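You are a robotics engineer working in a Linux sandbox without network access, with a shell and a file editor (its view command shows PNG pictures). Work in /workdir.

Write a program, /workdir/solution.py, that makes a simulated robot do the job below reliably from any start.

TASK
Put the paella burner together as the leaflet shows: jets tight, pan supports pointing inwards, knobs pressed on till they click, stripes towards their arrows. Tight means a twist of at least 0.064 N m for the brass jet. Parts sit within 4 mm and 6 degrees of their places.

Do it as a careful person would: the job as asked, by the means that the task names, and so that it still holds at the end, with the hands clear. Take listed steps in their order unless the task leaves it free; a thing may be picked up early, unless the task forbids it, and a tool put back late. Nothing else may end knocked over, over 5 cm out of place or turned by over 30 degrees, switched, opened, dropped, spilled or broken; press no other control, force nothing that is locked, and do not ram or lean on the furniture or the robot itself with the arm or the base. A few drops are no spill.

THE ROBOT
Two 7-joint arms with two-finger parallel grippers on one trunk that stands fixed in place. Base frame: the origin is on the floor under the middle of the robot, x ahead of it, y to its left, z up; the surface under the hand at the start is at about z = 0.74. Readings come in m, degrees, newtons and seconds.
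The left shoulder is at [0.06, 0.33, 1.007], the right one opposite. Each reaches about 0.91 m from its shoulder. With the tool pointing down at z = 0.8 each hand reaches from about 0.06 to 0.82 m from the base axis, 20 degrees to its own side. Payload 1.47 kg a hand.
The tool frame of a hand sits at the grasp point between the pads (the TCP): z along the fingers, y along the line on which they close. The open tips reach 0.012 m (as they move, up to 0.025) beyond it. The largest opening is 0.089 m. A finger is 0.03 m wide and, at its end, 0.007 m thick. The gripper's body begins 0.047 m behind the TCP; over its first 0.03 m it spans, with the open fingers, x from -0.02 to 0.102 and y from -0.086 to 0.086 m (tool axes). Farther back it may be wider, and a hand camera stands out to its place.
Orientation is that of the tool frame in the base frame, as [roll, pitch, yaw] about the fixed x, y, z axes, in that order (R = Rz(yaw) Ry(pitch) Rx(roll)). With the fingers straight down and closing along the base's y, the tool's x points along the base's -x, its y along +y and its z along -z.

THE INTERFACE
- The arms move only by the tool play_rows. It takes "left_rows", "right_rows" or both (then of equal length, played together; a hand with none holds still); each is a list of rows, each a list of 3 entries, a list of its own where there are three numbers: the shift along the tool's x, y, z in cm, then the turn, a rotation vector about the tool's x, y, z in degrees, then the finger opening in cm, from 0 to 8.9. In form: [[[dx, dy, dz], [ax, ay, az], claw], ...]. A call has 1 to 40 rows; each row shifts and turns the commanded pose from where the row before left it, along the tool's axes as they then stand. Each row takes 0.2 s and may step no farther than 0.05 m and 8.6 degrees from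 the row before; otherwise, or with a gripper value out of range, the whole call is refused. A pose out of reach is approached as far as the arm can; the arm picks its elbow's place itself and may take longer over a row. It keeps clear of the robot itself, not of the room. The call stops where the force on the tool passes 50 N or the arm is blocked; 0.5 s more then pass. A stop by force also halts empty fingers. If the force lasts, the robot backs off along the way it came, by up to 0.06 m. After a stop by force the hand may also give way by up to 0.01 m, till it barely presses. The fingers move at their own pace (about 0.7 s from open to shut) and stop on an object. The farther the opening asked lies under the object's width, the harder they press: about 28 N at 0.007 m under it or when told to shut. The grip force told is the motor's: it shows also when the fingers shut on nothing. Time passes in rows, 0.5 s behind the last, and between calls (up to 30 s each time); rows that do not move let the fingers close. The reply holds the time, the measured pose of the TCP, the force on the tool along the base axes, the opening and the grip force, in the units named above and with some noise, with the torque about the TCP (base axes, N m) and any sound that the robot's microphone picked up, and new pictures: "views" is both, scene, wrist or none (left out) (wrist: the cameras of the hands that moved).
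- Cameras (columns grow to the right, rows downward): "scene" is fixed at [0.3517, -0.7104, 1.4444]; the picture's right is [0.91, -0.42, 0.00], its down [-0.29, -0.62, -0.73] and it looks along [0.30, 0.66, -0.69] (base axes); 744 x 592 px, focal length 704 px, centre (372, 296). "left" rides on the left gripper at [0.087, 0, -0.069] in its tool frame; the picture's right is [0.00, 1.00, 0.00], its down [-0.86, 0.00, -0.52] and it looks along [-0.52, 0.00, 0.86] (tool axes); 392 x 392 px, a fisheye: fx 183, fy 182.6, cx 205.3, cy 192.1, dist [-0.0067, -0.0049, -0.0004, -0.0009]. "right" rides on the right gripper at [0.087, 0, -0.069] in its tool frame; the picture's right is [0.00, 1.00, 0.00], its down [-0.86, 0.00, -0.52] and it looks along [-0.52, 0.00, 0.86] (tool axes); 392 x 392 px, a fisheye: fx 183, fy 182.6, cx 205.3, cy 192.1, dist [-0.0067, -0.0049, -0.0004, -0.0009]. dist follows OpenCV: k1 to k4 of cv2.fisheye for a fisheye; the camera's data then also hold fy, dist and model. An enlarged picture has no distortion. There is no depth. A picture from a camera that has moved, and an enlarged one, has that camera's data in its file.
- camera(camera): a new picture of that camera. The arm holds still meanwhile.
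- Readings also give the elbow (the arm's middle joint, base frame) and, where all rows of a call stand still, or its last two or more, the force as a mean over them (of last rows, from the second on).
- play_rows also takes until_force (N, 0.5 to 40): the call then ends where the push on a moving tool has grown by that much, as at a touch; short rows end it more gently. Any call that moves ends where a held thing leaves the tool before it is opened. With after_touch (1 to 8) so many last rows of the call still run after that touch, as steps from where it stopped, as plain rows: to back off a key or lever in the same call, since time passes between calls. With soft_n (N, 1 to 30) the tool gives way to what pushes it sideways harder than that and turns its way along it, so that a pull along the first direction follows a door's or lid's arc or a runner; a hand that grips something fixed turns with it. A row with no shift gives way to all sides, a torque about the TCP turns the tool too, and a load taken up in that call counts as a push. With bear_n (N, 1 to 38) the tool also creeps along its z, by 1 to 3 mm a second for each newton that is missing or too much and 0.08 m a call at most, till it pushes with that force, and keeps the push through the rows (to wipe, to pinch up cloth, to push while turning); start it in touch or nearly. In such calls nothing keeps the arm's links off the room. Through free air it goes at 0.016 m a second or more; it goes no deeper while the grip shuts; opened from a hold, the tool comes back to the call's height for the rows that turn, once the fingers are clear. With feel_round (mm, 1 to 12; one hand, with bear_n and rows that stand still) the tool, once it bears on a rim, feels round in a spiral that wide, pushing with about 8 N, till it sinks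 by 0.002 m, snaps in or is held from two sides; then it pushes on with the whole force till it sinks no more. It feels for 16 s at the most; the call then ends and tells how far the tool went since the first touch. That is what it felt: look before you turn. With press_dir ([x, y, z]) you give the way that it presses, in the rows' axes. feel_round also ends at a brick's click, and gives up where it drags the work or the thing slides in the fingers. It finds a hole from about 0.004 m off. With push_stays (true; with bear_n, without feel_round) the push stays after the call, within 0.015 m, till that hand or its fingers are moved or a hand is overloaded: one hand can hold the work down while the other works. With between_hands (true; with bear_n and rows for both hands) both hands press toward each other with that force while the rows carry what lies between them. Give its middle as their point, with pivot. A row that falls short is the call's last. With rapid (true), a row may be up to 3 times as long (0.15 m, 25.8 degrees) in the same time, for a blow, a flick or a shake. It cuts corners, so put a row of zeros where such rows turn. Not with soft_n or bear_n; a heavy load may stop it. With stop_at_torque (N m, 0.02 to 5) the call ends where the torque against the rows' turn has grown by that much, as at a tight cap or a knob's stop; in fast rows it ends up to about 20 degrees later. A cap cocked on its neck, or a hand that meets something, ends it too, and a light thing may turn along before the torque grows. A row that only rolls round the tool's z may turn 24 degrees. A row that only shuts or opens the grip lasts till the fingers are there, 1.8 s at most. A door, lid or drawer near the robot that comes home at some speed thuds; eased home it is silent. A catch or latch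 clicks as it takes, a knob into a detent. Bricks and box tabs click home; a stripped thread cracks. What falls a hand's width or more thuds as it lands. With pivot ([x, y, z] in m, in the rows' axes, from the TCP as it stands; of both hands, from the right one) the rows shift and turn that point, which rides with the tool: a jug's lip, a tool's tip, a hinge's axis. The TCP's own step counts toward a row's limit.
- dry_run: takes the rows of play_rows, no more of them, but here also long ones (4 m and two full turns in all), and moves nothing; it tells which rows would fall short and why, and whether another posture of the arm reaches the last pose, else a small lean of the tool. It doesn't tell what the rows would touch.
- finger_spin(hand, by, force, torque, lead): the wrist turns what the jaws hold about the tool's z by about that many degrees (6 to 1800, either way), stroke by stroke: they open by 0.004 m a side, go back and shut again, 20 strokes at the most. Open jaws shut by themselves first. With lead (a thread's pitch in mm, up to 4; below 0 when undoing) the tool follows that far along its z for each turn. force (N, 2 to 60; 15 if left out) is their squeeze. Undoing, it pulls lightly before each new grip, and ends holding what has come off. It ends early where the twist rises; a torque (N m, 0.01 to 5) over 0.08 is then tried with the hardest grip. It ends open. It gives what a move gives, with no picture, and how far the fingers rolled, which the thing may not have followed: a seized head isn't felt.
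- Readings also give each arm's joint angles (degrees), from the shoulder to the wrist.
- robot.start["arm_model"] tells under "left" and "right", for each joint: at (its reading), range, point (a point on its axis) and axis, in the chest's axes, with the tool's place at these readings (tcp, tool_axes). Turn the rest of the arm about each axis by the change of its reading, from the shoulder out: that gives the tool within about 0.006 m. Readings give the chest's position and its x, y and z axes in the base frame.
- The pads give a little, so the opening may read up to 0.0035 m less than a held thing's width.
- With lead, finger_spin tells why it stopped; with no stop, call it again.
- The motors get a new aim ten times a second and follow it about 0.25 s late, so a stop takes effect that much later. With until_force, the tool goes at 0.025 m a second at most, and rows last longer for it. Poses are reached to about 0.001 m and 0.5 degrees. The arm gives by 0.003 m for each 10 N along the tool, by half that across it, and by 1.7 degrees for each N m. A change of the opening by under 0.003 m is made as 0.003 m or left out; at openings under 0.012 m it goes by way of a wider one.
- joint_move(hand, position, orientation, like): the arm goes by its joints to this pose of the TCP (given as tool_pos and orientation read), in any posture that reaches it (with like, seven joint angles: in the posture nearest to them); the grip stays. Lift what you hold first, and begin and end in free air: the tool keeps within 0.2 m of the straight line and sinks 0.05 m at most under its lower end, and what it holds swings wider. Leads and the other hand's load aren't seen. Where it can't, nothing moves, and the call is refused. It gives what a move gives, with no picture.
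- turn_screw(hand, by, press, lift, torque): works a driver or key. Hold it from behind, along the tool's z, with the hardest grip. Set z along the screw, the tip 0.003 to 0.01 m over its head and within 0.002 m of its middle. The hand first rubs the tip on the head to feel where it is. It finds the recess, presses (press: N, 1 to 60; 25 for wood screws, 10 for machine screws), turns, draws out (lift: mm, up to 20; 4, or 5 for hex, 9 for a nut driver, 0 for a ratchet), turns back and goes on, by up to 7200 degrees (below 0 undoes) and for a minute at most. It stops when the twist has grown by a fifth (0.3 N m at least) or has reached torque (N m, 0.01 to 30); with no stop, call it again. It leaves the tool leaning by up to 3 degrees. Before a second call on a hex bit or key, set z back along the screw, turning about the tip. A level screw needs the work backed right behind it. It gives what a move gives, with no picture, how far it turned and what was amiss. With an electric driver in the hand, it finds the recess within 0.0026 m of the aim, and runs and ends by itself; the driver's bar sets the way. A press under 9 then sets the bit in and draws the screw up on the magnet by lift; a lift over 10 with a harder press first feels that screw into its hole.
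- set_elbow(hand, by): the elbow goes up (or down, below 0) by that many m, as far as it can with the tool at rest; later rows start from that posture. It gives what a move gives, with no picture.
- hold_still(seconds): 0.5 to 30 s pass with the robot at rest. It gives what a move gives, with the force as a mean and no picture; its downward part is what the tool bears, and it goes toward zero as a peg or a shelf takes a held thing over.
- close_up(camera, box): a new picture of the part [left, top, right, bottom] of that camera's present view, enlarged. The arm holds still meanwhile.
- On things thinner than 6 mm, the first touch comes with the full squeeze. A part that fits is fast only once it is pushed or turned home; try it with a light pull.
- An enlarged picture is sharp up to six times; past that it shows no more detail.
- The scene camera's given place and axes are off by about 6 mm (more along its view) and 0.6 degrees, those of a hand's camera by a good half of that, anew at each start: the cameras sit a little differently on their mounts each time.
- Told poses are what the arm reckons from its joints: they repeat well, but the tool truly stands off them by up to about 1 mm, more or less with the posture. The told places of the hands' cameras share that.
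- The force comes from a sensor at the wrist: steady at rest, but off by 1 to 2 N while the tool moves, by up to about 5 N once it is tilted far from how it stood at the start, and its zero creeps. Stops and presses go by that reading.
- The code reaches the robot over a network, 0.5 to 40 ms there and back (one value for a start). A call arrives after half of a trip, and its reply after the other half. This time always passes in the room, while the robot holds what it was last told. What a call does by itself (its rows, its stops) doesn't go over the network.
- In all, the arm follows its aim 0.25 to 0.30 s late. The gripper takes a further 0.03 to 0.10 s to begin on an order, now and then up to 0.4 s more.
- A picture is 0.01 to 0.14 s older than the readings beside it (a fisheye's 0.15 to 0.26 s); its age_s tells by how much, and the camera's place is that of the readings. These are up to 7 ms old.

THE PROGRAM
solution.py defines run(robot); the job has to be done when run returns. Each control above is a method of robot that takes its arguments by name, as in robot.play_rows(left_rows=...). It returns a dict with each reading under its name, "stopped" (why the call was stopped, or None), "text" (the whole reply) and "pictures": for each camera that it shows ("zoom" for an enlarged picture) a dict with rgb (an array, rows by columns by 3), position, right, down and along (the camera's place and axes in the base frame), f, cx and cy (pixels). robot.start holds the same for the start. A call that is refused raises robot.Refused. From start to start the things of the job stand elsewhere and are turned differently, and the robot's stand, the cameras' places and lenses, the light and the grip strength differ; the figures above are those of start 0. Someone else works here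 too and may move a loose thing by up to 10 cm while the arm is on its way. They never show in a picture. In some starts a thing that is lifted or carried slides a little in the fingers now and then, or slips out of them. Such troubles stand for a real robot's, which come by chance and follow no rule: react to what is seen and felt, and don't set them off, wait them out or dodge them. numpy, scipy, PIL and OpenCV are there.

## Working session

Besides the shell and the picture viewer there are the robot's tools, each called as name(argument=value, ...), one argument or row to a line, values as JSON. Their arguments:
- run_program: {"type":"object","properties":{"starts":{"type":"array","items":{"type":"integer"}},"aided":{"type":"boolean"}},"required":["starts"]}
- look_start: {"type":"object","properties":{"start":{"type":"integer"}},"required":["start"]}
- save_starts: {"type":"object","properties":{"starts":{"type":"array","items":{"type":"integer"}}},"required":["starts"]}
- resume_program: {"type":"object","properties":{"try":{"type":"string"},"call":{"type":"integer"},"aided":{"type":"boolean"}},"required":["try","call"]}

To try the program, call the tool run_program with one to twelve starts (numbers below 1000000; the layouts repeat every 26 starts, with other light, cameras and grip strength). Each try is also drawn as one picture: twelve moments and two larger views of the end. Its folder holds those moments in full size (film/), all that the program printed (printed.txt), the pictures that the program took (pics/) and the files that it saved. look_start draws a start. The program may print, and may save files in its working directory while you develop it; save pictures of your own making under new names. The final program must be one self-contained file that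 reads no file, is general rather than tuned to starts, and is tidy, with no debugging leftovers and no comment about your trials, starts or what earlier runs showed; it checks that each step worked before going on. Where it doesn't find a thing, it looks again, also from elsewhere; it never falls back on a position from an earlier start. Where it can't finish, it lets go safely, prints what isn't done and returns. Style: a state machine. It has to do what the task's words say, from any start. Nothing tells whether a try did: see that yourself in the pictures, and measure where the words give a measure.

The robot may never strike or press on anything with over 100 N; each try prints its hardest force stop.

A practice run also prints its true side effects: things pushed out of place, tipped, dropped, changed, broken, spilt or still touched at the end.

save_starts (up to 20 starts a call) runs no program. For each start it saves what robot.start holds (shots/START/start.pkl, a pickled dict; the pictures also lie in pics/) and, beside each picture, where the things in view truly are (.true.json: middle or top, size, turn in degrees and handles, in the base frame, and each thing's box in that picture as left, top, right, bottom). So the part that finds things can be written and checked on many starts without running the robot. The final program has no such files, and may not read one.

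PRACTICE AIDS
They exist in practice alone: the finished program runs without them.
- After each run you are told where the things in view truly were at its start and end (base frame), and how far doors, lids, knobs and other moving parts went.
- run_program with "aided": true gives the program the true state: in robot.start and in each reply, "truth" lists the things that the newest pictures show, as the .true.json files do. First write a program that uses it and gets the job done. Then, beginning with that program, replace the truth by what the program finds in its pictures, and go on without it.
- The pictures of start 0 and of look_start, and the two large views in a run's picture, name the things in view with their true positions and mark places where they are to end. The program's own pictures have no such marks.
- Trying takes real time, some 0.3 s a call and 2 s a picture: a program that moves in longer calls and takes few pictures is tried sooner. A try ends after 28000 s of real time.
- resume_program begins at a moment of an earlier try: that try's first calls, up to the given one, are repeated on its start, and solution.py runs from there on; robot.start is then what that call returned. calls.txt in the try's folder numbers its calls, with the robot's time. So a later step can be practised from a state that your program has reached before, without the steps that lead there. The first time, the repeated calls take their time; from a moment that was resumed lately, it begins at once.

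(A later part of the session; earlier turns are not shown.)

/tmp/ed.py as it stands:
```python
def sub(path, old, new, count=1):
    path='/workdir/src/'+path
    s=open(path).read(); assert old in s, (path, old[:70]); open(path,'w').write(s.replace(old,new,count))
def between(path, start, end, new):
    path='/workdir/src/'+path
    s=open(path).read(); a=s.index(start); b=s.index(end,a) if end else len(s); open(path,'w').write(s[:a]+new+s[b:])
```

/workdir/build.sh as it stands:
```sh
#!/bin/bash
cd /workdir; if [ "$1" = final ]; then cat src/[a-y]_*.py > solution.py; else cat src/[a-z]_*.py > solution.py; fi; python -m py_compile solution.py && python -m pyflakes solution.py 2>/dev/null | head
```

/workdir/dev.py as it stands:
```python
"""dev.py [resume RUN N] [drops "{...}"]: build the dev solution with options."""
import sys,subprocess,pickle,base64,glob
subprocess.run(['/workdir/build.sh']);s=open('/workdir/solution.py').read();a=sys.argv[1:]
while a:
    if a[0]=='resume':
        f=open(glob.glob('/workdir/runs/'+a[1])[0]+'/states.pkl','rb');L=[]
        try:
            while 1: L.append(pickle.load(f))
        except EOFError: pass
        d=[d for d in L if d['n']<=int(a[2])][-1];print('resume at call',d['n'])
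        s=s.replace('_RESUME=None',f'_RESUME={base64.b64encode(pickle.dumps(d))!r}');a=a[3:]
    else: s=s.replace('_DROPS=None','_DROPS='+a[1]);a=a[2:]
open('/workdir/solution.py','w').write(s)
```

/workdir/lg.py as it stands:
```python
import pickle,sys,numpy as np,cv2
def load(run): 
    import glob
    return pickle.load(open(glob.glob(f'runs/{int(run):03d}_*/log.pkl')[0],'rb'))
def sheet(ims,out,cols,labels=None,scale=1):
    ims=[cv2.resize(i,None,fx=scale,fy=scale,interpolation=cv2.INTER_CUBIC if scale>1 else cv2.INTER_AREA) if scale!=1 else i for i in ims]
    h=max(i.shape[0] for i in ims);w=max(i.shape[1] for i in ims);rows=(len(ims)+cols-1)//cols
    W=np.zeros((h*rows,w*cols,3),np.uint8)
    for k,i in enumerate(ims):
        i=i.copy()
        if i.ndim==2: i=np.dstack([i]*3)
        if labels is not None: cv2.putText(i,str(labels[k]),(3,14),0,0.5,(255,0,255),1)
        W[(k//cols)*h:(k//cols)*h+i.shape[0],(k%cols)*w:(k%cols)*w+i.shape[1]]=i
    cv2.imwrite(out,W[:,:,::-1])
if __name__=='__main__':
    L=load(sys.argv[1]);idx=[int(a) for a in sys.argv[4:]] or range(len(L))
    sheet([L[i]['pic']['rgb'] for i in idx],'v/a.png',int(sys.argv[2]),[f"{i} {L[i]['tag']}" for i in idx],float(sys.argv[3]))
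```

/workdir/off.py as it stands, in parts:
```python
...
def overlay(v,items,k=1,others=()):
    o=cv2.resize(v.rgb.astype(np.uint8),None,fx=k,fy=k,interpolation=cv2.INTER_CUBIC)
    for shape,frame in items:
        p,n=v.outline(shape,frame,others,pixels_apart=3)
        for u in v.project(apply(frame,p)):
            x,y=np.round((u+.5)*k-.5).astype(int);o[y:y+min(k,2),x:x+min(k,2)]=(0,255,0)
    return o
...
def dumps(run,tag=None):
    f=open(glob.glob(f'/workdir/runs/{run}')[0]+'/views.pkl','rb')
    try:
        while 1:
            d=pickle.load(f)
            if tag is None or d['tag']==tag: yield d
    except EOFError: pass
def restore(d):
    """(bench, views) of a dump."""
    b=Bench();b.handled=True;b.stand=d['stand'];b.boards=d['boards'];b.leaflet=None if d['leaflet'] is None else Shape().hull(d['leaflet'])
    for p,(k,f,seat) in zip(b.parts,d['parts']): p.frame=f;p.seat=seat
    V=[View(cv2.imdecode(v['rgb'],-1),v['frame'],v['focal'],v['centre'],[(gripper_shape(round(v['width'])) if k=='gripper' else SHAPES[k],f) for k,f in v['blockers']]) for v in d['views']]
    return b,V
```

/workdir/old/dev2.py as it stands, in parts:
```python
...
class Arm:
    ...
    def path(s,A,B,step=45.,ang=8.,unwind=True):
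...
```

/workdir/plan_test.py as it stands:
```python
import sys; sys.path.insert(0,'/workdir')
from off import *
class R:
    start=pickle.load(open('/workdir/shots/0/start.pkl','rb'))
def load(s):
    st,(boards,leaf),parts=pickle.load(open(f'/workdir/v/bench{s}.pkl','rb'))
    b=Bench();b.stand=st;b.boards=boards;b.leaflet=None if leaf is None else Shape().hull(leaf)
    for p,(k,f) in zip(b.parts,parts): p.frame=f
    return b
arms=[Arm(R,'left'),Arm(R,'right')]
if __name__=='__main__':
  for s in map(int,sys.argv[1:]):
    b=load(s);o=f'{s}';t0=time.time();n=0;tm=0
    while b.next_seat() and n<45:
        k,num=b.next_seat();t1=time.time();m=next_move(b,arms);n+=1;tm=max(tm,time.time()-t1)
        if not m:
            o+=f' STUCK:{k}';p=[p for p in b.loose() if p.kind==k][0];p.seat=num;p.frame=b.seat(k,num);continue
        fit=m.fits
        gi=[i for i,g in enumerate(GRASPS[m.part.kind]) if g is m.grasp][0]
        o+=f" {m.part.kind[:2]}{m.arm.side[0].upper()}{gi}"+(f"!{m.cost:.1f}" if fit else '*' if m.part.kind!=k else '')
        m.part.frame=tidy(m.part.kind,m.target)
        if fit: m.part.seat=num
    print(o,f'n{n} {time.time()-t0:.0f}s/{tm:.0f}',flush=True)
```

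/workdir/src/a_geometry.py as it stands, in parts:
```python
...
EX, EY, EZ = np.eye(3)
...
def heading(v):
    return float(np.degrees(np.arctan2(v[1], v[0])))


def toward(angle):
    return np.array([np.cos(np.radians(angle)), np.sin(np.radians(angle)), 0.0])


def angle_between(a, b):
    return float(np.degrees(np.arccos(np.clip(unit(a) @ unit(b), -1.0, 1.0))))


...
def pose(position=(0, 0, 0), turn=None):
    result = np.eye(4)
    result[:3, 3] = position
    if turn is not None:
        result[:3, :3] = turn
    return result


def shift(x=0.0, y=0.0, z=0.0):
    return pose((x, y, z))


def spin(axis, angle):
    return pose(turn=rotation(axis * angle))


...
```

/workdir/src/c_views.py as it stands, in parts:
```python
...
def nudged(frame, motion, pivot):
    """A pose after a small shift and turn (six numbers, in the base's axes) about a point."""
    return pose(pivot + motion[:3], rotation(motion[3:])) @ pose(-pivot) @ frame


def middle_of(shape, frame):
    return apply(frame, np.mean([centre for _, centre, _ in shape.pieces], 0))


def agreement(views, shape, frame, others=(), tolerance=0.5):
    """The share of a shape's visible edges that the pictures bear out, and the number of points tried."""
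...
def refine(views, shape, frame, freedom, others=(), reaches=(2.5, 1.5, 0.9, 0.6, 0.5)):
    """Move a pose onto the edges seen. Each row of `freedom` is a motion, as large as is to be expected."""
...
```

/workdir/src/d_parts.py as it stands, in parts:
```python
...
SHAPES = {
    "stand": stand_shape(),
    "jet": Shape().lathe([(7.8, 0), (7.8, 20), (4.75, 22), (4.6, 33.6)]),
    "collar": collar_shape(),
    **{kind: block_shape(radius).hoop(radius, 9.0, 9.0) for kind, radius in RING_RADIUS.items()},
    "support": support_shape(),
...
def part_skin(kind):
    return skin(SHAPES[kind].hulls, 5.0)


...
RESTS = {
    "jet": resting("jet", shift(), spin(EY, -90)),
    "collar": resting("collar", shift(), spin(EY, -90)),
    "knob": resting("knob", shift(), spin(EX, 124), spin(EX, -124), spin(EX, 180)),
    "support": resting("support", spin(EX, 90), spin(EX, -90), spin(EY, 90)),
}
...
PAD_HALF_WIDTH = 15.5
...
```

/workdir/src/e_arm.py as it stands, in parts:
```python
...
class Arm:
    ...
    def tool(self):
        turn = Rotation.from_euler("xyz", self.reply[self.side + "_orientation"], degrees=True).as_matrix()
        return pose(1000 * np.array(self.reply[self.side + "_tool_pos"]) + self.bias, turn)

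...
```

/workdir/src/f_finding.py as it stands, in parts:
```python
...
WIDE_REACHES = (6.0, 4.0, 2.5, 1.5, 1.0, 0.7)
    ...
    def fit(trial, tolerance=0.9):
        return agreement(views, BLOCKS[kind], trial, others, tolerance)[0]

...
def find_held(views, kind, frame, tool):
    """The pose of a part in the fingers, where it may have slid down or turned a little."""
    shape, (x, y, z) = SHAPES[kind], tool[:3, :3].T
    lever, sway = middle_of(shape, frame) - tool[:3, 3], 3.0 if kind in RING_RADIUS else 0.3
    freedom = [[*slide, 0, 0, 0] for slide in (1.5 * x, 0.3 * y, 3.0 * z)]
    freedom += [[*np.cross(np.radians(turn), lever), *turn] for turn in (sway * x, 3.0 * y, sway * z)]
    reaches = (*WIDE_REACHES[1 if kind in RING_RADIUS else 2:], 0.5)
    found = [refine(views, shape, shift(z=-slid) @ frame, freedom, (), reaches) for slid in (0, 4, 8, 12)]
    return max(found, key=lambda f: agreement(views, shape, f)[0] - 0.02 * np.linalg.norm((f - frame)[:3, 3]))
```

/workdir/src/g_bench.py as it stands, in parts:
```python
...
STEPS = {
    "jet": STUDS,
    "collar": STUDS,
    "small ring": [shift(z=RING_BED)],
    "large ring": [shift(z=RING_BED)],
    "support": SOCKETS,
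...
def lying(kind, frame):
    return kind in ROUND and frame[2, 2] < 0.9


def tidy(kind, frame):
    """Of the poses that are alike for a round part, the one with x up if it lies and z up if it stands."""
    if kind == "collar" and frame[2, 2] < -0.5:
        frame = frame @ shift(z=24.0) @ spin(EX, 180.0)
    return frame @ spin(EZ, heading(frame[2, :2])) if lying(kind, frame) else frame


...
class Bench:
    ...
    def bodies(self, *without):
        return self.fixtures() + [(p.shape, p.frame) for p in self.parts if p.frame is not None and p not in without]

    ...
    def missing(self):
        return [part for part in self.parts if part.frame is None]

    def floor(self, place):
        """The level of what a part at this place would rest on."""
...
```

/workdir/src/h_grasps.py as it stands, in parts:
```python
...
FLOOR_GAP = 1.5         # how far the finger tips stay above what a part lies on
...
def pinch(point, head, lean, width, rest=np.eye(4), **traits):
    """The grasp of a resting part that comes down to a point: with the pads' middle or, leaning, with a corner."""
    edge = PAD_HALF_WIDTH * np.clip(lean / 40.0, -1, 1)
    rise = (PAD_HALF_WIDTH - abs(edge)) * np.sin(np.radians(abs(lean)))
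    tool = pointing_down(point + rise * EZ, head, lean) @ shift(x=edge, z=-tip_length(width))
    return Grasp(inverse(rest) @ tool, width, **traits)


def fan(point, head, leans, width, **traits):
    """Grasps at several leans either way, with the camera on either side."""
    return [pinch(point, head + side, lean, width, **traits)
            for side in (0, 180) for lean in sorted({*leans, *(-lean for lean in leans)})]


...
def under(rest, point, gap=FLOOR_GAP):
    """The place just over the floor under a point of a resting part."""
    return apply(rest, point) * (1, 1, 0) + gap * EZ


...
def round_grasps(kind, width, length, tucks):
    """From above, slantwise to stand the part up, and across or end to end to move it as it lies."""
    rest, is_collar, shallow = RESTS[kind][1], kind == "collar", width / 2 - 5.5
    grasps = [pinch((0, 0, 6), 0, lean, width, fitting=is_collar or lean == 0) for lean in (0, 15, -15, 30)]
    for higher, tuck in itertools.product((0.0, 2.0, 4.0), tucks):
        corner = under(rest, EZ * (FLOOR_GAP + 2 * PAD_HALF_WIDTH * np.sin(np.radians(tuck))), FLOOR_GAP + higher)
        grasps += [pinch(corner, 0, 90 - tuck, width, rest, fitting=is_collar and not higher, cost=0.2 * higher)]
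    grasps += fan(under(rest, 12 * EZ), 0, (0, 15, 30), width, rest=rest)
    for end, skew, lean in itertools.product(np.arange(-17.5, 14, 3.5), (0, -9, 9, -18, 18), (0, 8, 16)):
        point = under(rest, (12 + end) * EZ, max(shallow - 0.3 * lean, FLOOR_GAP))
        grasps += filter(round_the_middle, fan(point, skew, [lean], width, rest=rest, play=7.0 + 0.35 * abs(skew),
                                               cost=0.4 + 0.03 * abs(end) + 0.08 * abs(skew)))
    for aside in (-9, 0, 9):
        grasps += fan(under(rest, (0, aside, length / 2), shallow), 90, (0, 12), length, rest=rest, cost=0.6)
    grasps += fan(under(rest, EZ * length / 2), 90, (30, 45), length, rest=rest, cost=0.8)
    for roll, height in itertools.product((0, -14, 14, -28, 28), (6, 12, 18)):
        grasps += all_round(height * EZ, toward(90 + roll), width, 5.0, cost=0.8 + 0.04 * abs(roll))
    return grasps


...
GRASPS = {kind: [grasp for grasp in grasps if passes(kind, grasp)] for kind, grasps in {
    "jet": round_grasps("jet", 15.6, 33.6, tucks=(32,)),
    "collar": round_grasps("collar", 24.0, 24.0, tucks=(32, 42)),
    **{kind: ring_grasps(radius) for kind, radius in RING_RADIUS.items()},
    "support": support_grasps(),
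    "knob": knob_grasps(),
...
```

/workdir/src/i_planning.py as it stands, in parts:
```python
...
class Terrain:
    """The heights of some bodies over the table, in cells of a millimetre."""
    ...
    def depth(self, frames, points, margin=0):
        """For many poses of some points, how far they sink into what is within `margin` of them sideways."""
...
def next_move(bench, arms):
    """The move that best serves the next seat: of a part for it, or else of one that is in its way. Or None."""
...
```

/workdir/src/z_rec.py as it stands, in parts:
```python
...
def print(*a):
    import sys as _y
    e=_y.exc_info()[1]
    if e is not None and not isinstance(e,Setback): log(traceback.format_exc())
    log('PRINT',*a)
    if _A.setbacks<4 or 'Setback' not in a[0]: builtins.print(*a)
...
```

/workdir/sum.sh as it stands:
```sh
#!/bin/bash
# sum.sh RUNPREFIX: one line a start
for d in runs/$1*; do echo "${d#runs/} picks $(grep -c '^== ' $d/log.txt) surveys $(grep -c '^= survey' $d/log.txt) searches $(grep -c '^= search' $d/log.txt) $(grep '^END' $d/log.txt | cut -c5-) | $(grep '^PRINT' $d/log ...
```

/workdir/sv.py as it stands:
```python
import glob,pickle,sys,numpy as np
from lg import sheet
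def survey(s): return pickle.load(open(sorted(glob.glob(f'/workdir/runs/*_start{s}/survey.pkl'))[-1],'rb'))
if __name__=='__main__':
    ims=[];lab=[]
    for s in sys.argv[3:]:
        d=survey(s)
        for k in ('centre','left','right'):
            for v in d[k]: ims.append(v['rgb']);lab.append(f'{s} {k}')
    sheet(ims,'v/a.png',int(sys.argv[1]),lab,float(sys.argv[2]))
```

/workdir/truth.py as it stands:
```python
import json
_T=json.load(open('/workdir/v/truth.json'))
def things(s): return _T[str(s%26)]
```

View /workdir/v/a.png

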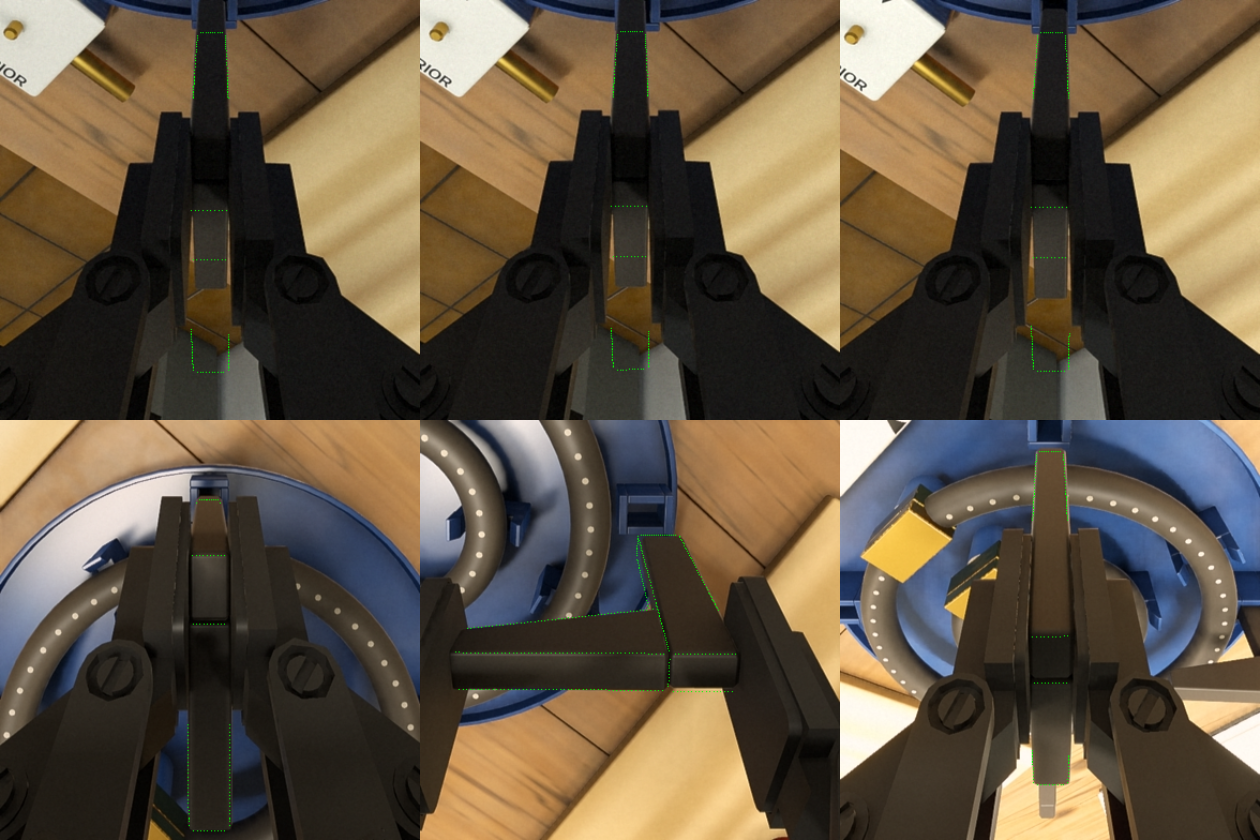

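```bash
cd /workdir && cat > /tmp/h2.py <<'EOF'
import sys; sys.path.insert(0,'/workdir')
from off import *
ims=[]
for run in ('030_start105','025_start24'):
  for d in dumps(run,'hold'):
    if d['kind']=='support':
        b,V=restore(d);tool=d['tool'];frame=tool@d['prior'];shape=SHAPES['support']
        a0=agreement(V,shape,tool@d['result'])[0]
        if a0>0.6: continue
        x,y,z=tool[:3,:3].T;lever=middle_of(shape,frame)-tool[:3,3];sway=.3
        freedom=[[*s,0,0,0] for s in (1.5*x,.3*y,3*z)]+[[*np.cross(np.radians(t),lever),*t] for t in (sway*x,3*y,sway*z)]
        R=[]
        for slid in range(0,33,4):
          for turn in (0,-8,8,-16,16):
            f=refine(V,shape,shift(z=-slid)@nudged(frame,np.r_[0,0,0,turn*y],tool[:3,3]),freedom,(),(*WIDE_REACHES[2:],.5))
            R.append((agreement(V,shape,f)[0],slid,turn,f))
        R.sort(key=lambda r:-r[0])
        print(run,d['n'],round(a0,2),[(round(r[0],2),r[1],r[2]) for r in R[:6]])
        ims.append(cv2.resize(overlay(V[0],[(shape,R[0][3])]),(400,400)))
cv2.imwrite('v/a.png',np.hstack(ims[:4])[...,::-1])
EOF
python /tmp/h2.py
```

```text
030_start105 172 0.43 [(0.93, 24, 0), (0.81, 20, 8), (0.81, 20, 0), (0.73, 16, 8), (0.71, 28, 0), (0.7, 32, 0)]
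030_start105 179 0.45 [(0.91, 24, 0), (0.77, 20, 0), (0.65, 28, 0), (0.64, 16, 0), (0.64, 32, 0), (0.57, 16, 8)]
030_start105 192 0.45 [(0.87, 20, 0), (0.86, 24, 0), (0.69, 24, -8), (0.68, 28, -8), (0.65, 32, -8), (0.65, 16, 0)]
```

```bash
cd /workdir && python - <<'EOF'
import sys; sys.path.insert(0,'/tmp')
from ed import *
sub('f_finding.py','''    found = [refine(views, shape, shift(z=-slid) @ frame, freedom, (), reaches) for slid in (0, 4, 8, 12)]
    return max(found, key=lambda f: agreement(views, shape, f)[0] - 0.02 * np.linalg.norm((f - frame)[:3, 3]))
''','''    slides = range(0, 32 if kind == "support" else 16, 4)
    found = [refine(views, shape, shift(z=-slid) @ frame, freedom, (), reaches) for slid in slides]
    return max(found, key=lambda each: agreement(views, shape, each)[0]
               - 0.02 * min(np.linalg.norm((each - frame)[:3, 3]), 12.0))
''')
EOF
cat > /tmp/h3.py <<'EOF'
import sys; sys.path.insert(0,'/workdir')
from off import *
import os
n=0
for run in sorted(glob.glob('/workdir/runs/'+sys.argv[1])):
  run=os.path.basename(run)
  if not os.path.exists(f'/workdir/runs/{run}/views.pkl'): continue
  for d in dumps(run,'hold'):
    if d['kind']=='support':
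        b,V=restore(d);tool=d['tool'];frame=tool@d['prior'];shape=SHAPES['support'];n+=1
        f=find_held(V,'support',frame,tool);old=tool@d['result']
        if np.linalg.norm((f-old)[:3,3])>2 or agreement(V,shape,f)[0]<.56: print(run,d['n'],'old',(old-frame)[:3,3],round(agreement(V,shape,old)[0],2),'new',(f-frame)[:3,3],round(agreement(V,shape,f)[0],2))
print(n)
EOF
(timeout 560 python /tmp/h3.py '02[3-6]*' > /tmp/o1.txt 2>&1 &) ; timeout 560 python /tmp/h3.py '02[7-9]*' > /tmp/o2.txt 2>&1; timeout 200 python /tmp/h3.py '030*'; cat /tmp/o1.txt /tmp/o2.txt; for s in 107 116; do grep -B12 "did not close on the collar" runs/030_start$s/log.txt | cut -c1-150 | grep -E "STUDY|PICK|w0|play1 "; grep -A14 "did not close on the collar" runs/030_start$s/log.txt | grep PARTS | cut -c1-80; grep -A40 "did not close on the collar" runs/030_start$s/log.txt | grep -m1 PARTS | cut -c1-80; done
```

```text
030_start105 172 old [-0.3 -0.1  0.3] 0.43 new [ -0.2  -0.  -23.9] 0.93
030_start105 179 old [-0.6 -0.4 -0.1] 0.45 new [ -0.2   0.1 -23.7] 0.91
030_start105 192 old [-0.5 -0.4 -0.3] 0.45 new [ -0.9  -1.  -21.6] 0.87
35
023_start1 242 old [-0.6 -0.6 -1.1] 0.41 new [ -1.6  -1.6 -18. ] 0.75
023_start1 255 old [  0.9   0.8 -14.3] 0.68 new [  0.3   0.1 -17.9] 0.79
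024_start15 482 old [ -0.1   0.1 -12.9] 0.71 new [ -0.1   0.2 -17.2] 0.77
024_start18 381 old [ 0.1  0.5 -1.3] 0.67 new [ 2.1  2.3 -3. ] 0.76
024_start18 392 old [ 0.3  0.7 -1.2] 0.73 new [ 2.2  2.4 -2.8] 0.81
026_start4 571 old [-0.4 -0.4  1.6] 0.54 new [-0.4 -0.4  1.6] 0.54
103
027_start26 384 old [-0.3  0.4 -7.8] 0.45 new [  0.4  -0.5 -23. ] 0.79
028_start42 494 old [-1.8 -1.7 -0.6] 0.51 new [-1.8 -1.7 -0.6] 0.51
65
 STUDY collar [427.5 384.9 762.] t0 h-0 moved [0.9 0. 0.] like 1.0
== 632s PICK collar left g2 cost 0.5 fits True -> [543.8 120.1 772.] t0 h-14
 #238 650s l play1  [428.4 384.6 783.4] q [-69 23 60 134 -23 52 24] w0.0 f [0.3 -0.4 1.8] 
 PARTS co[435 469 762] sm[656 486 776] la[610 424 759] su[621 -128 802] su[618 -
 PARTS co[435 469 762] sm[656 486 776] la[610 424 759] su[621 -128 802] su[618 -
 STUDY collar [496.9 424.6 762.] t0 h0 moved [-0.1 0.3 0.] like 1.0
== 626s PICK collar left g2 cost 0.1 fits True -> [632.1 77.7 772.] t0 h-105
 #236 644s l play1  [498.4 426. 783.8] q [-35 25 24 118 -11 55 10] w0.0 f [0.5 0. -0.1] 
 PARTS co[446 334 752] co[549 416 762] sm[662 408 758] la[679 418 757] su[660 -1
 PARTS co[446 334 752] co[549 416 762] sm[662 408 758] la[679 418 757] su[660 -1
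```

```bash
cd /workdir && python - <<'EOF'
import sys; sys.path.insert(0,'/tmp')
from ed import *
sub('h_grasps.py','''    for higher, tuck in itertools.product((0.0, 2.0, 4.0), tucks):
        corner = under(rest, EZ * (FLOOR_GAP + 2 * PAD_HALF_WIDTH * np.sin(np.radians(tuck))), FLOOR_GAP + higher)
        grasps += [pinch(corner, 0, 90 - tuck, width, rest, fitting=is_collar and not higher, cost=0.2 * higher)]
    grasps += fan(under(rest, 12 * EZ), 0, (0, 15, 30), width, rest=rest)
''','''    for (higher, cost), tuck in itertools.product(((0.0, 0.0), (2.0, 0.4), (4.0, 0.8 if is_collar else 4.0)), tucks):
        corner = under(rest, EZ * (FLOOR_GAP + 2 * PAD_HALF_WIDTH * np.sin(np.radians(tuck))), FLOOR_GAP + higher)
        grasps += [pinch(corner, 0, 90 - tuck, width, rest, fitting=is_collar and not higher, cost=cost)]
    grasps += fan(under(rest, 12 * EZ), 0, (0, 15, 30), width, rest=rest)
    for end in (6, 10, 14):
        grasps += filter(round_the_middle, fan(under(rest, end * EZ), 0, (42, 54), width, rest=rest, cost=0.4))
''')
EOF
cat > /tmp/p3.py <<'EOF'
import sys; sys.path.insert(0,'/workdir')
from plan_test import *
def show(b,tag):
  for i in range(7):
    t=time.time();m=next_move(b,arms)
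    if not m: print(tag,'STUCK');return
    tool=m.source@m.grasp.frame
    print(tag,m.part.kind,m.arm.side,[g is m.grasp for g in GRASPS[m.part.kind]].index(True),'gc',m.grasp.cost,'cost',round(m.cost,1),'lean',round(angle_between(tool[:3,2],-EZ)),'->',m.target[:3,3],m.fits,round(time.time()-t))
    m.part.frame=tidy(m.part.kind,m.target)
    if m.fits: return
D=[d for d in dumps('030_start105','study')]
for d in D:
    p=d['parts'][d['part']]
    if p[0]=='jet' and d['result'][0,3]>800 and d['n'] in (min(x['n'] for x in D if x['result'][0,3]>830),max(x['n'] for x in D)):
        b,V=restore(d);b.parts[d['part']].frame=d['result'];show(b,d['n'])
EOF
python /tmp/p3.py
```

```text
155 support right 15 gc 0.1 cost 5.0 lean 16 -> [639.3  71.  760. ] False 17
155 jet right 33 gc 0.4 cost 4.1 lean 28 -> [ 694.6 -433.2  757.7] False 3
155 jet right 4 gc 0.0 cost 1.6 lean 58 -> [ 540.3 -214.9  749.9] False 1
155 jet right 0 gc 0.0 cost 0.0 lean 0 -> [628.8 -11.5 760. ] True 0
412 jet right 22 gc 0.4 cost 4.1 lean 42 -> [ 548.6 -230.4  757.8] False 3
412 jet left 4 gc 0.0 cost 1.6 lean 58 -> [548.7 313.  750. ] False 1
412 jet left 0 gc 0.0 cost 0.1 lean 0 -> [628.8 -11.5 760. ] True 0
```

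```bash
cd /workdir && nproc; cat > /tmp/p4.py <<'EOF'
import sys; sys.path.insert(0,'/workdir')
from plan_test import *
rng=np.random.default_rng(int(sys.argv[1]));t0=time.time();n=0;bad=0
while time.time()-t0<500:
    s=int(rng.integers(26));b=load(s)
    if s==18 or b.missing(): continue
    part=b.parts[int(rng.choice([0,1,2,3,4,5,10,11]))];kind=part.kind
    for p in b.parts:
        if list(STEPS).index(p.kind)<list(STEPS).index(kind) or p.kind==kind and p is not part: b.fit(p)
    T=Terrain(b.bodies(part))
    for _ in range(50):
        c=part.middle+toward(rng.uniform(0,360))*rng.uniform(40,100);c[2]=b.floor(c)
        rest=RESTS[kind][int(lying(kind,part.frame))] if kind in RESTS else shift()
        f=pose(c)@spin(EZ,rng.uniform(0,360))@rest
        if T.depth(f[None],part_skin(kind),3)[0]<1 and c[0]>385: break
    else: continue
    part.frame=f;n+=1;o=''
    for i in range(9):
        m=next_move(b,arms)
        if not m: bad+=1;print('STUCK',s,kind,lying(kind,f),middle_of(part.shape,f),round(heading(f[:3,2] if lying(kind,f) else f[:3,0])),o,flush=True);break
        o+=' '+m.part.kind[:2];m.part.frame=tidy(m.part.kind,m.target)
        if m.fits: break
    else: print('LOOP',s,kind,middle_of(part.shape,f),o)
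print(n,bad)
EOF
for i in 1 2 3; do OMP_NUM_THREADS=1 timeout 570 python /tmp/p4.py $i > /tmp/o$i.txt 2>&1 & done; wait; cat /tmp/o[123].txt
```

```text
2
STUCK 9 jet True [ 808.6 -174.1  757.8] 31 
138 1
182 0
STUCK 9 knob False [831.4 -91.8 760.5] -61 
113 1
```

```bash
cd /workdir && python dev.py
```

```text
(no output)
```

run_program(
  starts=[131,118,119,122,123,124,125],
  aided=false,
)

```text
start 131: the program ran to its end; ended at 1522 s after 632 calls; force stops 0; side effects: none; picture: runs/031_start131/film.png
truly, at the start (base frame, m): burner stand middle [0.698, -0.012, 0.768], turned -91.0 degrees; air collar middle [0.578, 0.269, 0.762], turned 153.0 degrees; large burner ring middle [0.736, 0.304, 0.759], turned 20.0 degrees; air collar middle [0.571, 0.418, 0.762], turned 75.0 degrees; small burner ring middle [0.728, 0.3, 0.759], turned -87.0 degrees; pan support middle [0.791, -0.267, 0.788], turned -89.0 degrees; pan support middle [0.721, -0.268, 0.788], turned -89.0 degrees; pan support middle [0.792, -0.387, 0.788], turned -89.0 degrees; pan support middle [0.722, -0.388, 0.788], turned -89.0 degrees; brass jet middle [0.519, -0.256, 0.758], turned -61.0 degrees; gas knob middle [0.613, -0.373, 0.762], turned 11.0 degrees; brass jet middle [0.848, -0.34, 0.752], turned 132.0 degrees; gas knob middle [0.685, -0.253, 0.762], turned 96.0 degrees; ring board middle [0.685, 0.298, 0.745], turned -87.0 degrees
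truly, at the end (base frame, m): burner stand middle [0.698, -0.012, 0.768], turned -91.0 degrees; air collar middle [0.676, -0.012, 0.772], turned 66.0 degrees; large burner ring middle [0.721, -0.012, 0.793], turned -91.0 degrees; air collar middle [0.629, -0.011, 0.772], turned 30.0 degrees; small burner ring middle [0.722, -0.012, 0.793], turned -91.0 degrees; pan support middle [0.657, 0.053, 0.797], turned 134.0 degrees; pan support middle [0.785, -0.079, 0.797], turned -46.0 degrees; pan support middle [0.787, 0.051, 0.797], turned 44.0 degrees; pan support middle [0.655, -0.077, 0.797], turned -136.0 degrees; brass jet middle [0.676, -0.012, 0.777], turned -66.0 degrees; gas knob middle [0.568, 0.021, 0.79], turned -90.0 degrees; gas knob middle [0.567, -0.043, 0.79], turned -91.0 degrees; support board middle [0.676, -0.322, 0.76], turned -89.0 degrees; ring board middle [0.685, 0.298, 0.745], turned -87.0 degrees
Setback: the fingers did not close on the jet.
The burner is put together.

start 118: the program ran to its end; ended at 1392 s after 610 calls; force stops 0; side effects: none; picture: runs/031_start118/film.png
truly, at the start (base frame, m): burner stand middle [0.657, 0.128, 0.768], turned -92.0 degrees; air collar middle [0.595, 0.414, 0.762], turned -155.0 degrees; large burner ring middle [0.785, 0.577, 0.756], turned 152.0 degrees; air collar middle [0.57, 0.56, 0.762], turned -73.0 degrees; small burner ring middle [0.765, 0.396, 0.759], turned 153.0 degrees; pan support middle [0.807, -0.153, 0.788], turned -88.0 degrees; pan support middle [0.738, -0.156, 0.788], turned -88.0 degrees; pan support middle [0.812, -0.273, 0.788], turned -88.0 degrees; pan support middle [0.742, -0.276, 0.788], turned -88.0 degrees; brass jet middle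 [0.684, -0.213, 0.758], turned 98.0 degrees; gas knob middle [0.577, -0.156, 0.762], turned -53.0 degrees; brass jet middle [0.63, -0.206, 0.758], turned -121.0 degrees; gas knob middle [0.569, -0.229, 0.762], turned -58.0 degrees; ring board middle [0.672, 0.446, 0.745], turned -95.0 degrees; support board middle [0.694, -0.212, 0.76], turned -88.0 degrees
truly, at the end (base frame, m): burner stand middle [0.657, 0.128, 0.768], turned -92.0 degrees; air collar middle [0.589, 0.13, 0.772], turned 173.0 degrees; large burner ring middle [0.682, 0.126, 0.793], turned -93.0 degrees; air collar middle [0.636, 0.129, 0.772], turned -120.0 degrees; small burner ring middle [0.682, 0.126, 0.793], turned -92.0 degrees; pan support middle [0.613, 0.065, 0.797], turned -137.0 degrees; pan support middle [0.618, 0.194, 0.797], turned 133.0 degrees; pan support middle [0.742, 0.059, 0.797], turned -47.0 degrees; pan support middle [0.748, 0.189, 0.797], turned 43.0 degrees; brass jet middle [0.589, 0.131, 0.777], turned 32.0 degrees; gas knob middle [0.529, 0.165, 0.79], turned -92.0 degrees; brass jet middle [0.635, 0.129, 0.777], turned 4.0 degrees; gas knob middle [0.526, 0.101, 0.79], turned -92.0 degrees; ring board middle [0.672, 0.446, 0.745], turned -95.0 degrees; support board middle [0.694, -0.211, 0.76], turned -88.0 degrees
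Setback: the part slipped out of the left hand.
The burner is put together.

start 119: the program ran to its end; ended at 1360 s after 620 calls; force stops 0; side effects: none; picture: runs/031_start119/film.png
truly, at the start (base frame, m): burner stand middle [0.661, 0.022, 0.768], turned -93.0 degrees; air collar middle [0.444, 0.37, 0.751], turned -104.0 degrees; large burner ring middle [0.666, 0.359, 0.759], turned -91.0 degrees; air collar middle [0.493, 0.443, 0.762], turned -166.0 degrees; small burner ring middle [0.672, 0.336, 0.759], turned -92.0 degrees; pan support middle [0.706, -0.227, 0.788], turned -89.0 degrees; pan support middle [0.636, -0.228, 0.788], turned -89.0 degrees; pan support middle [0.708, -0.347, 0.788], turned -89.0 degrees; pan support middle [0.638, -0.348, 0.788], turned -89.0 degrees; brass jet middle [0.529, -0.327, 0.758], turned -99.0 degrees; gas knob middle [0.548, -0.256, 0.762], turned -73.0 degrees; brass jet middle [0.751, -0.312, 0.758], turned 6.0 degrees; gas knob middle [0.594, -0.325, 0.762], turned -116.0 degrees; support board middle [0.592, -0.283, 0.76], turned -89.0 degrees; ring board middle [0.63, 0.334, 0.745], turned -94.0 degrees
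truly, at the end (base frame, m): burner stand middle [0.661, 0.022, 0.768], turned -93.0 degrees; air collar middle [0.592, 0.026, 0.772], turned 154.0 degrees; large burner ring middle [0.685, 0.02, 0.793], turned -93.0 degrees; air collar middle [0.64, 0.022, 0.772], turned 160.0 degrees; small burner ring middle [0.686, 0.019, 0.793], turned -95.0 degrees; pan support middle [0.623, 0.089, 0.797], turned 132.0 degrees; pan support middle [0.746, -0.047, 0.797], turned -48.0 degrees; pan support middle [0.616, -0.041, 0.797], turned -138.0 degrees; pan support middle [0.752, 0.083, 0.797], turned 42.0 degrees; brass jet middle [0.639, 0.023, 0.777], turned -53.0 degrees; gas knob middle [0.53, -0.004, 0.79], turned -93.0 degrees; brass jet middle [0.593, 0.025, 0.777], turned -72.0 degrees; gas knob middle [0.533, 0.06, 0.79], turned -93.0 degrees; support board middle [0.592, -0.283, 0.76], turned -90.0 degrees; ring board middle [0.63, 0.334, 0.745], turned -94.0 degrees
Setback: the part slipped out of the right hand.
The burner is put together.

start 122: the program ran to its end; ended at 1389 s after 588 calls; force stops 0; side effects: none; picture: runs/031_start122/film.png
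truly, at the start (base frame, m): burner stand middle [0.7, 0.077, 0.768], turned -90.0 degrees; air collar middle [0.544, 0.466, 0.762], turned 59.0 degrees; large burner ring middle [0.647, 0.579, 0.756], turned -54.0 degrees; air collar middle [0.555, 0.4, 0.762], turned -55.0 degrees; small burner ring middle [0.759, 0.353, 0.759], turned -146.0 degrees; pan support middle [0.79, -0.168, 0.788], turned -90.0 degrees; pan support middle [0.72, -0.168, 0.788], turned -90.0 degrees; pan support middle [0.79, -0.288, 0.788], turned -90.0 degrees; pan support middle [0.72, -0.288, 0.788], turned -90.0 degrees; brass jet middle [0.657, -0.183, 0.758], turned 135.0 degrees; gas knob middle [0.591, -0.191, 0.762], turned -9.0 degrees; brass jet middle [0.733, -0.233, 0.758], turned -6.0 degrees; gas knob middle [0.582, -0.251, 0.762], turned -18.0 degrees; support board middle [0.675, -0.223, 0.76], turned -90.0 degrees
truly, at the end (base frame, m): burner stand middle [0.7, 0.077, 0.768], turned -90.0 degrees; air collar middle [0.679, 0.077, 0.772], turned 44.0 degrees; large burner ring middle [0.724, 0.079, 0.793], turned -88.0 degrees; air collar middle [0.631, 0.077, 0.772], turned -83.0 degrees; small burner ring middle [0.724, 0.079, 0.793], turned -90.0 degrees; pan support middle [0.658, 0.012, 0.797], turned -135.0 degrees; pan support middle [0.658, 0.142, 0.797], turned 135.0 degrees; pan support middle [0.788, 0.012, 0.797], turned -45.0 degrees; pan support middle [0.788, 0.143, 0.797], turned 45.0 degrees; brass jet middle [0.678, 0.077, 0.777], turned 3.0 degrees; gas knob middle [0.57, 0.045, 0.79], turned -90.0 degrees; brass jet middle [0.631, 0.077, 0.777], turned -30.0 degrees; gas knob middle [0.57, 0.109, 0.79], turned -90.0 degrees; ring board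 middle [0.675, 0.377, 0.745], turned -90.0 degrees; support board middle [0.675, -0.223, 0.76], turned -90.0 degrees
The burner is put together.

start 123: the program ran to its end; ended at 1255 s after 552 calls; force stops 0; side effects: none; picture: runs/031_start123/film.png
truly, at the start (base frame, m): burner stand middle [0.622, 0.123, 0.768], turned -91.0 degrees; air collar middle [0.466, 0.569, 0.762], turned 122.0 degrees; large burner ring middle [0.639, 0.45, 0.759], turned 169.0 degrees; air collar middle [0.412, 0.476, 0.751], turned -93.0 degrees; small burner ring middle [0.645, 0.464, 0.759], turned -86.0 degrees; pan support middle [0.694, -0.124, 0.788], turned -90.0 degrees; pan support middle [0.624, -0.124, 0.788], turned -90.0 degrees; pan support middle [0.695, -0.244, 0.788], turned -90.0 degrees; pan support middle [0.625, -0.244, 0.788], turned -90.0 degrees; brass jet middle [0.528, -0.221, 0.758], turned -30.0 degrees; gas knob middle [0.464, -0.12, 0.762], turned -55.0 degrees; brass jet middle [0.559, -0.171, 0.758], turned -96.0 degrees; gas knob middle [0.536, -0.128, 0.762], turned 39.0 degrees; ring board middle [0.603, 0.461, 0.745], turned -86.0 degrees
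truly, at the end (base frame, m): burner stand middle [0.622, 0.123, 0.768], turned -91.0 degrees; air collar middle [0.6, 0.123, 0.772], turned 61.0 degrees; large burner ring middle [0.645, 0.123, 0.793], turned -91.0 degrees; air collar middle [0.553, 0.125, 0.772], turned -113.0 degrees; small burner ring middle [0.646, 0.122, 0.793], turned -93.0 degrees; pan support middle [0.581, 0.189, 0.797], turned 134.0 degrees; pan support middle [0.711, 0.186, 0.797], turned 44.0 degrees; pan support middle [0.708, 0.056, 0.797], turned -46.0 degrees; pan support middle [0.578, 0.059, 0.797], turned -136.0 degrees; brass jet middle [0.553, 0.124, 0.777], turned -48.0 degrees; gas knob middle [0.492, 0.157, 0.79], turned -91.0 degrees; brass jet middle [0.6, 0.123, 0.777], turned 59.0 degrees; gas knob middle [0.491, 0.093, 0.79], turned -91.0 degrees; ring board middle [0.603, 0.461, 0.745], turned -86.0 degrees; support board middle [0.579, -0.178, 0.76], turned -89.0 degrees
The burner is put together.

start 124: the program ran to its end; ended at 1464 s after 605 calls; force stops 0; side effects: none; picture: runs/031_start124/film.png
truly, at the start (base frame, m): burner stand middle [0.711, 0.074, 0.768], turned -91.0 degrees; air collar middle [0.527, 0.395, 0.762], turned -147.0 degrees; large burner ring middle [0.724, 0.367, 0.759], turned 3.0 degrees; air collar middle [0.516, 0.535, 0.751], turned -178.0 degrees; small burner ring middle [0.71, 0.381, 0.759], turned -86.0 degrees; pan support middle [0.774, -0.168, 0.788], turned -89.0 degrees; pan support middle [0.704, -0.17, 0.788], turned -89.0 degrees; pan support middle [0.777, -0.288, 0.788], turned -89.0 degrees; pan support middle [0.707, -0.29, 0.788], turned -89.0 degrees; brass jet middle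 [0.523, -0.179, 0.758], turned -17.0 degrees; gas knob middle [0.642, -0.286, 0.762], turned 167.0 degrees; brass jet middle [0.563, -0.234, 0.758], turned 104.0 degrees; gas knob middle [0.575, -0.276, 0.762], turned -84.0 degrees; ring board middle [0.667, 0.378, 0.745], turned -86.0 degrees
truly, at the end (base frame, m): burner stand middle [0.711, 0.074, 0.768], turned -91.0 degrees; air collar middle [0.689, 0.075, 0.772], turned 172.0 degrees; large burner ring middle [0.735, 0.074, 0.793], turned -91.0 degrees; air collar middle [0.642, 0.074, 0.772], turned -157.0 degrees; small burner ring middle [0.735, 0.074, 0.793], turned -89.0 degrees; pan support middle [0.668, 0.01, 0.797], turned -136.0 degrees; pan support middle [0.67, 0.139, 0.797], turned 134.0 degrees; pan support middle [0.798, 0.008, 0.797], turned -46.0 degrees; pan support middle [0.8, 0.138, 0.797], turned 44.0 degrees; brass jet middle [0.689, 0.074, 0.777], turned 14.0 degrees; gas knob middle [0.581, 0.043, 0.79], turned -90.0 degrees; brass jet middle [0.642, 0.075, 0.777], turned 9.0 degrees; gas knob middle [0.581, 0.107, 0.79], turned -91.0 degrees; ring board middle [0.667, 0.378, 0.745], turned -86.0 degrees; support board middle [0.66, -0.225, 0.76], turned -89.0 degrees
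The burner is put together.

start 125: the program ran to its end; ended at 1551 s after 636 calls; force stops 0; side effects: none; picture: runs/031_start125/film.png
truly, at the start (base frame, m): burner stand middle [0.645, 0.073, 0.768], turned -92.0 degrees; air collar middle [0.516, 0.51, 0.751], turned 96.0 degrees; large burner ring middle [0.735, 0.378, 0.759], turned -178.0 degrees; air collar middle [0.543, 0.372, 0.762], turned -39.0 degrees; small burner ring middle [0.74, 0.396, 0.759], turned -94.0 degrees; pan support middle [0.771, -0.175, 0.788], turned -77.0 degrees; pan support middle [0.703, -0.191, 0.788], turned -77.0 degrees; pan support middle [0.798, -0.292, 0.788], turned -77.0 degrees; pan support middle [0.729, -0.308, 0.788], turned -77.0 degrees; brass jet middle [0.745, -0.179, 0.758], turned -163.0 degrees; gas knob middle [0.535, -0.271, 0.762], turned -15.0 degrees; brass jet middle [0.826, -0.252, 0.758], turned -127.0 degrees; gas knob middle [0.618, -0.275, 0.762], turned -136.0 degrees; ring board middle [0.698, 0.399, 0.745], turned -94.0 degrees; support board middle [0.671, -0.254, 0.76], turned -77.0 degrees
truly, at the end (base frame, m): burner stand middle [0.645, 0.073, 0.768], turned -92.0 degrees; air collar middle [0.575, 0.076, 0.772], turned -145.0 degrees; large burner ring middle [0.669, 0.072, 0.793], turned -92.0 degrees; air collar middle [0.623, 0.074, 0.772], turned -55.0 degrees; small burner ring middle [0.669, 0.071, 0.793], turned -93.0 degrees; pan support middle [0.736, 0.134, 0.797], turned 43.0 degrees; pan support middle [0.605, 0.139, 0.797], turned 133.0 degrees; pan support middle [0.73, 0.004, 0.797], turned -47.0 degrees; pan support middle [0.6, 0.01, 0.797], turned -137.0 degrees; brass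 jet middle [0.576, 0.076, 0.777], turned 0.0 degrees; gas knob middle [0.514, 0.047, 0.79], turned -92.0 degrees; gas knob middle [0.516, 0.11, 0.79], turned -92.0 degrees; ring board middle [0.698, 0.399, 0.745], turned -94.0 degrees; support board middle [0.671, -0.254, 0.76], turned -77.0 degrees
The burner is put together.
```

```bash
cd /workdir; ./sum.sh 031 | cut -c1-170; grep -h -o "heard[^|]*" runs/03[01]*/log.txt | sort | uniq -c | sort -rn | head; for s in 131 118 119; do echo "-- $s"; grep -B9 -A22 -m1 "PRINT Setback" runs/031_start$s/log.txt | grep -E "STUDY|PICK|w0\.|PARTS|HOLD" | cut -c1-175; done
```

```text
031_start118 picks 18 surveys 1 searches 1 1392s sim, 1623s real, cpu 180, calls 610 | 1 part slipped out of the left hand. 1 The burner is put together. 
031_start119 picks 18 surveys 1 searches 2 1360s sim, 1612s real, cpu 179, calls 620 | 1 part slipped out of the right hand. 1 The burner is put together. 
031_start122 picks 17 surveys 1 searches 0 1389s sim, 1692s real, cpu 224, calls 588 | 1 The burner is put together. 
031_start123 picks 16 surveys 1 searches 0 1255s sim, 1409s real, cpu 132, calls 552 | 1 The burner is put together. 
031_start124 picks 18 surveys 1 searches 0 1464s sim, 1726s real, cpu 239, calls 605 | 1 The burner is put together. 
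031_start125 picks 20 surveys 1 searches 0 1551s sim, 1867s real, cpu 308, calls 636 | 1 The burner is put together. 
031_start131 picks 20 surveys 1 searches 1 1522s sim, 1792s real, cpu 278, calls 632 | 1 fingers did not close on the jet. 1 The burner is put together. 
     26 heard: snap
      1 heard: thud 
-- 131
== 484s PICK jet right g33 cost 4.1 fits False -> [676.3 -434.1 757.8] t90 h-179
 #180 504s r play1  [851.6 -338.7 774.5] q [-5 66 4 56 9 34 -29] w0.0 f [-1. -0.1 -0.8] 
 STUDY jet [843.3 -343.8 747.8] t90 h93 moved [-4.2 -3.2 -5.] like 0.0
 PARTS je[920 -370 748] co[578 269 762] co[570 418 762] sm[724 299 759] la[737 299 759] su[720 -277 802] su[722 -396 802] su[628 81 812] su[792 -396 802] kn[685 -254 761] kn[6
 STUDY jet [919.4 -372.5 747.8] t90 h97 moved [-0.9 0.2 0.] like 0.87
 STUDY support [791.6 -386.8 787.9] t1 h-89 moved [-0.5 0.7 -0.] like 0.98
== 582s PICK support right g15 cost 5.9 fits False -> [619.4 -111.4 798.] t0 h44
-- 118
 HOLD d [-1.3 0.2 3.7] r [-0.5 0.7 0.1] agree [0.33, 132.0] nominal: [580.1 432.5 864.8] t0 h175
 #310 789s l play14 until=6.0 [649.4 492.2 806.] q [-47 38 31 101 -2 39 -72] w0.0 f [0. -0.4 0.5] stopped in row 11 (left hand): the held thing left the tool; the commanded po
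 #311 791s l play7  [649.1 492.8 883.] q [-49 31 34 98 1 48 -72] w0.0 f [0.1 -0.6 0.4] 
 PARTS la[587 433 758] su[738 -164 802] su[742 -283 802] su[807 -161 802] su[811 -280 802] kn[577 -155 760] kn[568 -229 761]
 STUDY large ring [582.8 433.3 759.] t0 h176 moved [-0.1 0.2 1.] like 0.9
== 811s PICK large ring left g7 cost 0.7 fits True -> [680.1 127. 793.] t0 h-2
 HOLD d [-0.7 -0.1 -0.5] r [0.4 -0.6 -0.5] agree [0.74, 163.0] nominal: [680.5 127.7 856.7] t0 h-2
-- 119
 #534 1222s r play7  [593.4 -324.6 891.1] q [16 17 -17 109 6 54 23] w0.0 f [-0.3 -0.7 0.4] heard: thud | stopped in row 7 (right hand): the held thing left the tool; the comma
 PARTS kn[547 -259 761] kn[591 -326 760]
 STUDY knob [591. -326.5 762.] t0 h-28 moved [-0.3 -0.4 0.] like 0.95
== 1242s PICK knob right g2 cost 0.0 fits True -> [532.6 59.5 790.2] t0 h-3
 HOLD d [-0.1 -0.1 0.8] r [0. -0.2 -0.] agree [0.91, 131.0] nominal: [532.8 59.6 854.3] t0 h-3
```

```bash
cd /workdir && grep -B3 -A8 "^== 484s" runs/031_start131/log.txt | cut -c1-170; grep "STUDY jet" runs/031_start131/log.txt | head -5 | cut -c1-120; sed -n '176,182p' runs/031_start131/calls.txt | cut -c1-100
cat > solution.py <<'EOF'
def run(robot):
    def tell(tag,r):
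        print(tag,r.get('right_tool_pos'),r.get('right_width'),[(t['centre'],t.get('tilt'),t.get('yaw')) for t in r.get('truth',[]) if t['name']=='brass jet' and t['centre'][0]>.75])
    tell('start',robot.start)
    tell('look',robot.close_up(camera='right',box=[130,130,280,280]))
    for w in (2.0,1.6,1.2,0):
        r=robot.play_rows(right_rows=[[[0,0,0],[0,0,0],w]]);tell(w,r)
        tell('look',robot.close_up(camera='right',box=[130,130,280,280]))
EOF
```

```text
 #172 483s r play29 until=3.0 [621.6 86.9 842.3] q [32 42 6 83 -2 40 -7] w64.0 f [-0.9 -0.3 -0.7] stopped in row 25 (right hand): TOUCH; 
 #173 484s r play1  [621.6 86.9 842.4] q [32 42 6 83 -2 40 -7] w72.5 f [-0.7 0. -0.7] 
 LEVEL [1.5 0.6 4.6]
== 484s PICK jet right g33 cost 4.1 fits False -> [676.3 -434.1 757.8] t90 h-179
 #174 488s r play5  [621.3 87.6 876.4] q [32 39 6 82 -2 44 -7] w72.5 f [-0.8 0.1 -1.2] 
 #175 492s r play16  [852.8 -338.7 877.9] q [-4 57 4 54 9 45 -27] w25.2 f [-0.8 0. -0.9] 
 #176 495s r play10 until=3.0 [851.7 -338.5 840.3] q [-5 59 4 56 9 40 -28] w25.2 f [-1.1 -0.3 -0.9] 
 #177 497s r play10 until=3.0 [851.4 -338.2 802.] q [-4 63 4 56 9 38 -28] w25.2 f [-1. -0.3 -0.8] 
 #178 498s r play2  [852.6 -338.3 802.3] q [-5 63 4 56 9 37 -29] w25.2 f [-1.1 -0.4 -0.9] 
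 #179 503s r play21 until=3.0 [851.6 -338.7 774.4] q [-5 66 5 56 9 35 -29] w25.2 f [-1. -0.2 -0.8] 
 #180 504s r play1  [851.6 -338.7 774.5] q [-5 66 4 56 9 34 -29] w0.0 f [-1. -0.1 -0.8] 
PRINT Setback: the fingers did not close on the jet.
 STUDY jet [518.6 -257.4 757.8] t90 h-151 moved [0.1 0.2 0.] like 0.93
 STUDY jet [539.8 -214.4 758.4] t90 h120 moved [-0. 1. -0.] like 0.92
 STUDY jet [551.6 224.6 767.] t0 h0 moved [-0.5 0.7 -0.6] like 0.9
 STUDY jet [847.5 -340.6 752.8] t74 h-161 moved [-2.9 0. 6.6] like 0.85
 STUDY jet [843.3 -343.8 747.8] t90 h93 moved [-4.2 -3.2 -5.] like 0.0
176 494.7 s play_rows
177 497.2 s play_rows
178 498.2 s play_rows
179 503.0 s play_rows
180 503.9 s play_rows
181 504.9 s play_rows
182 507.1 s play_rows
```

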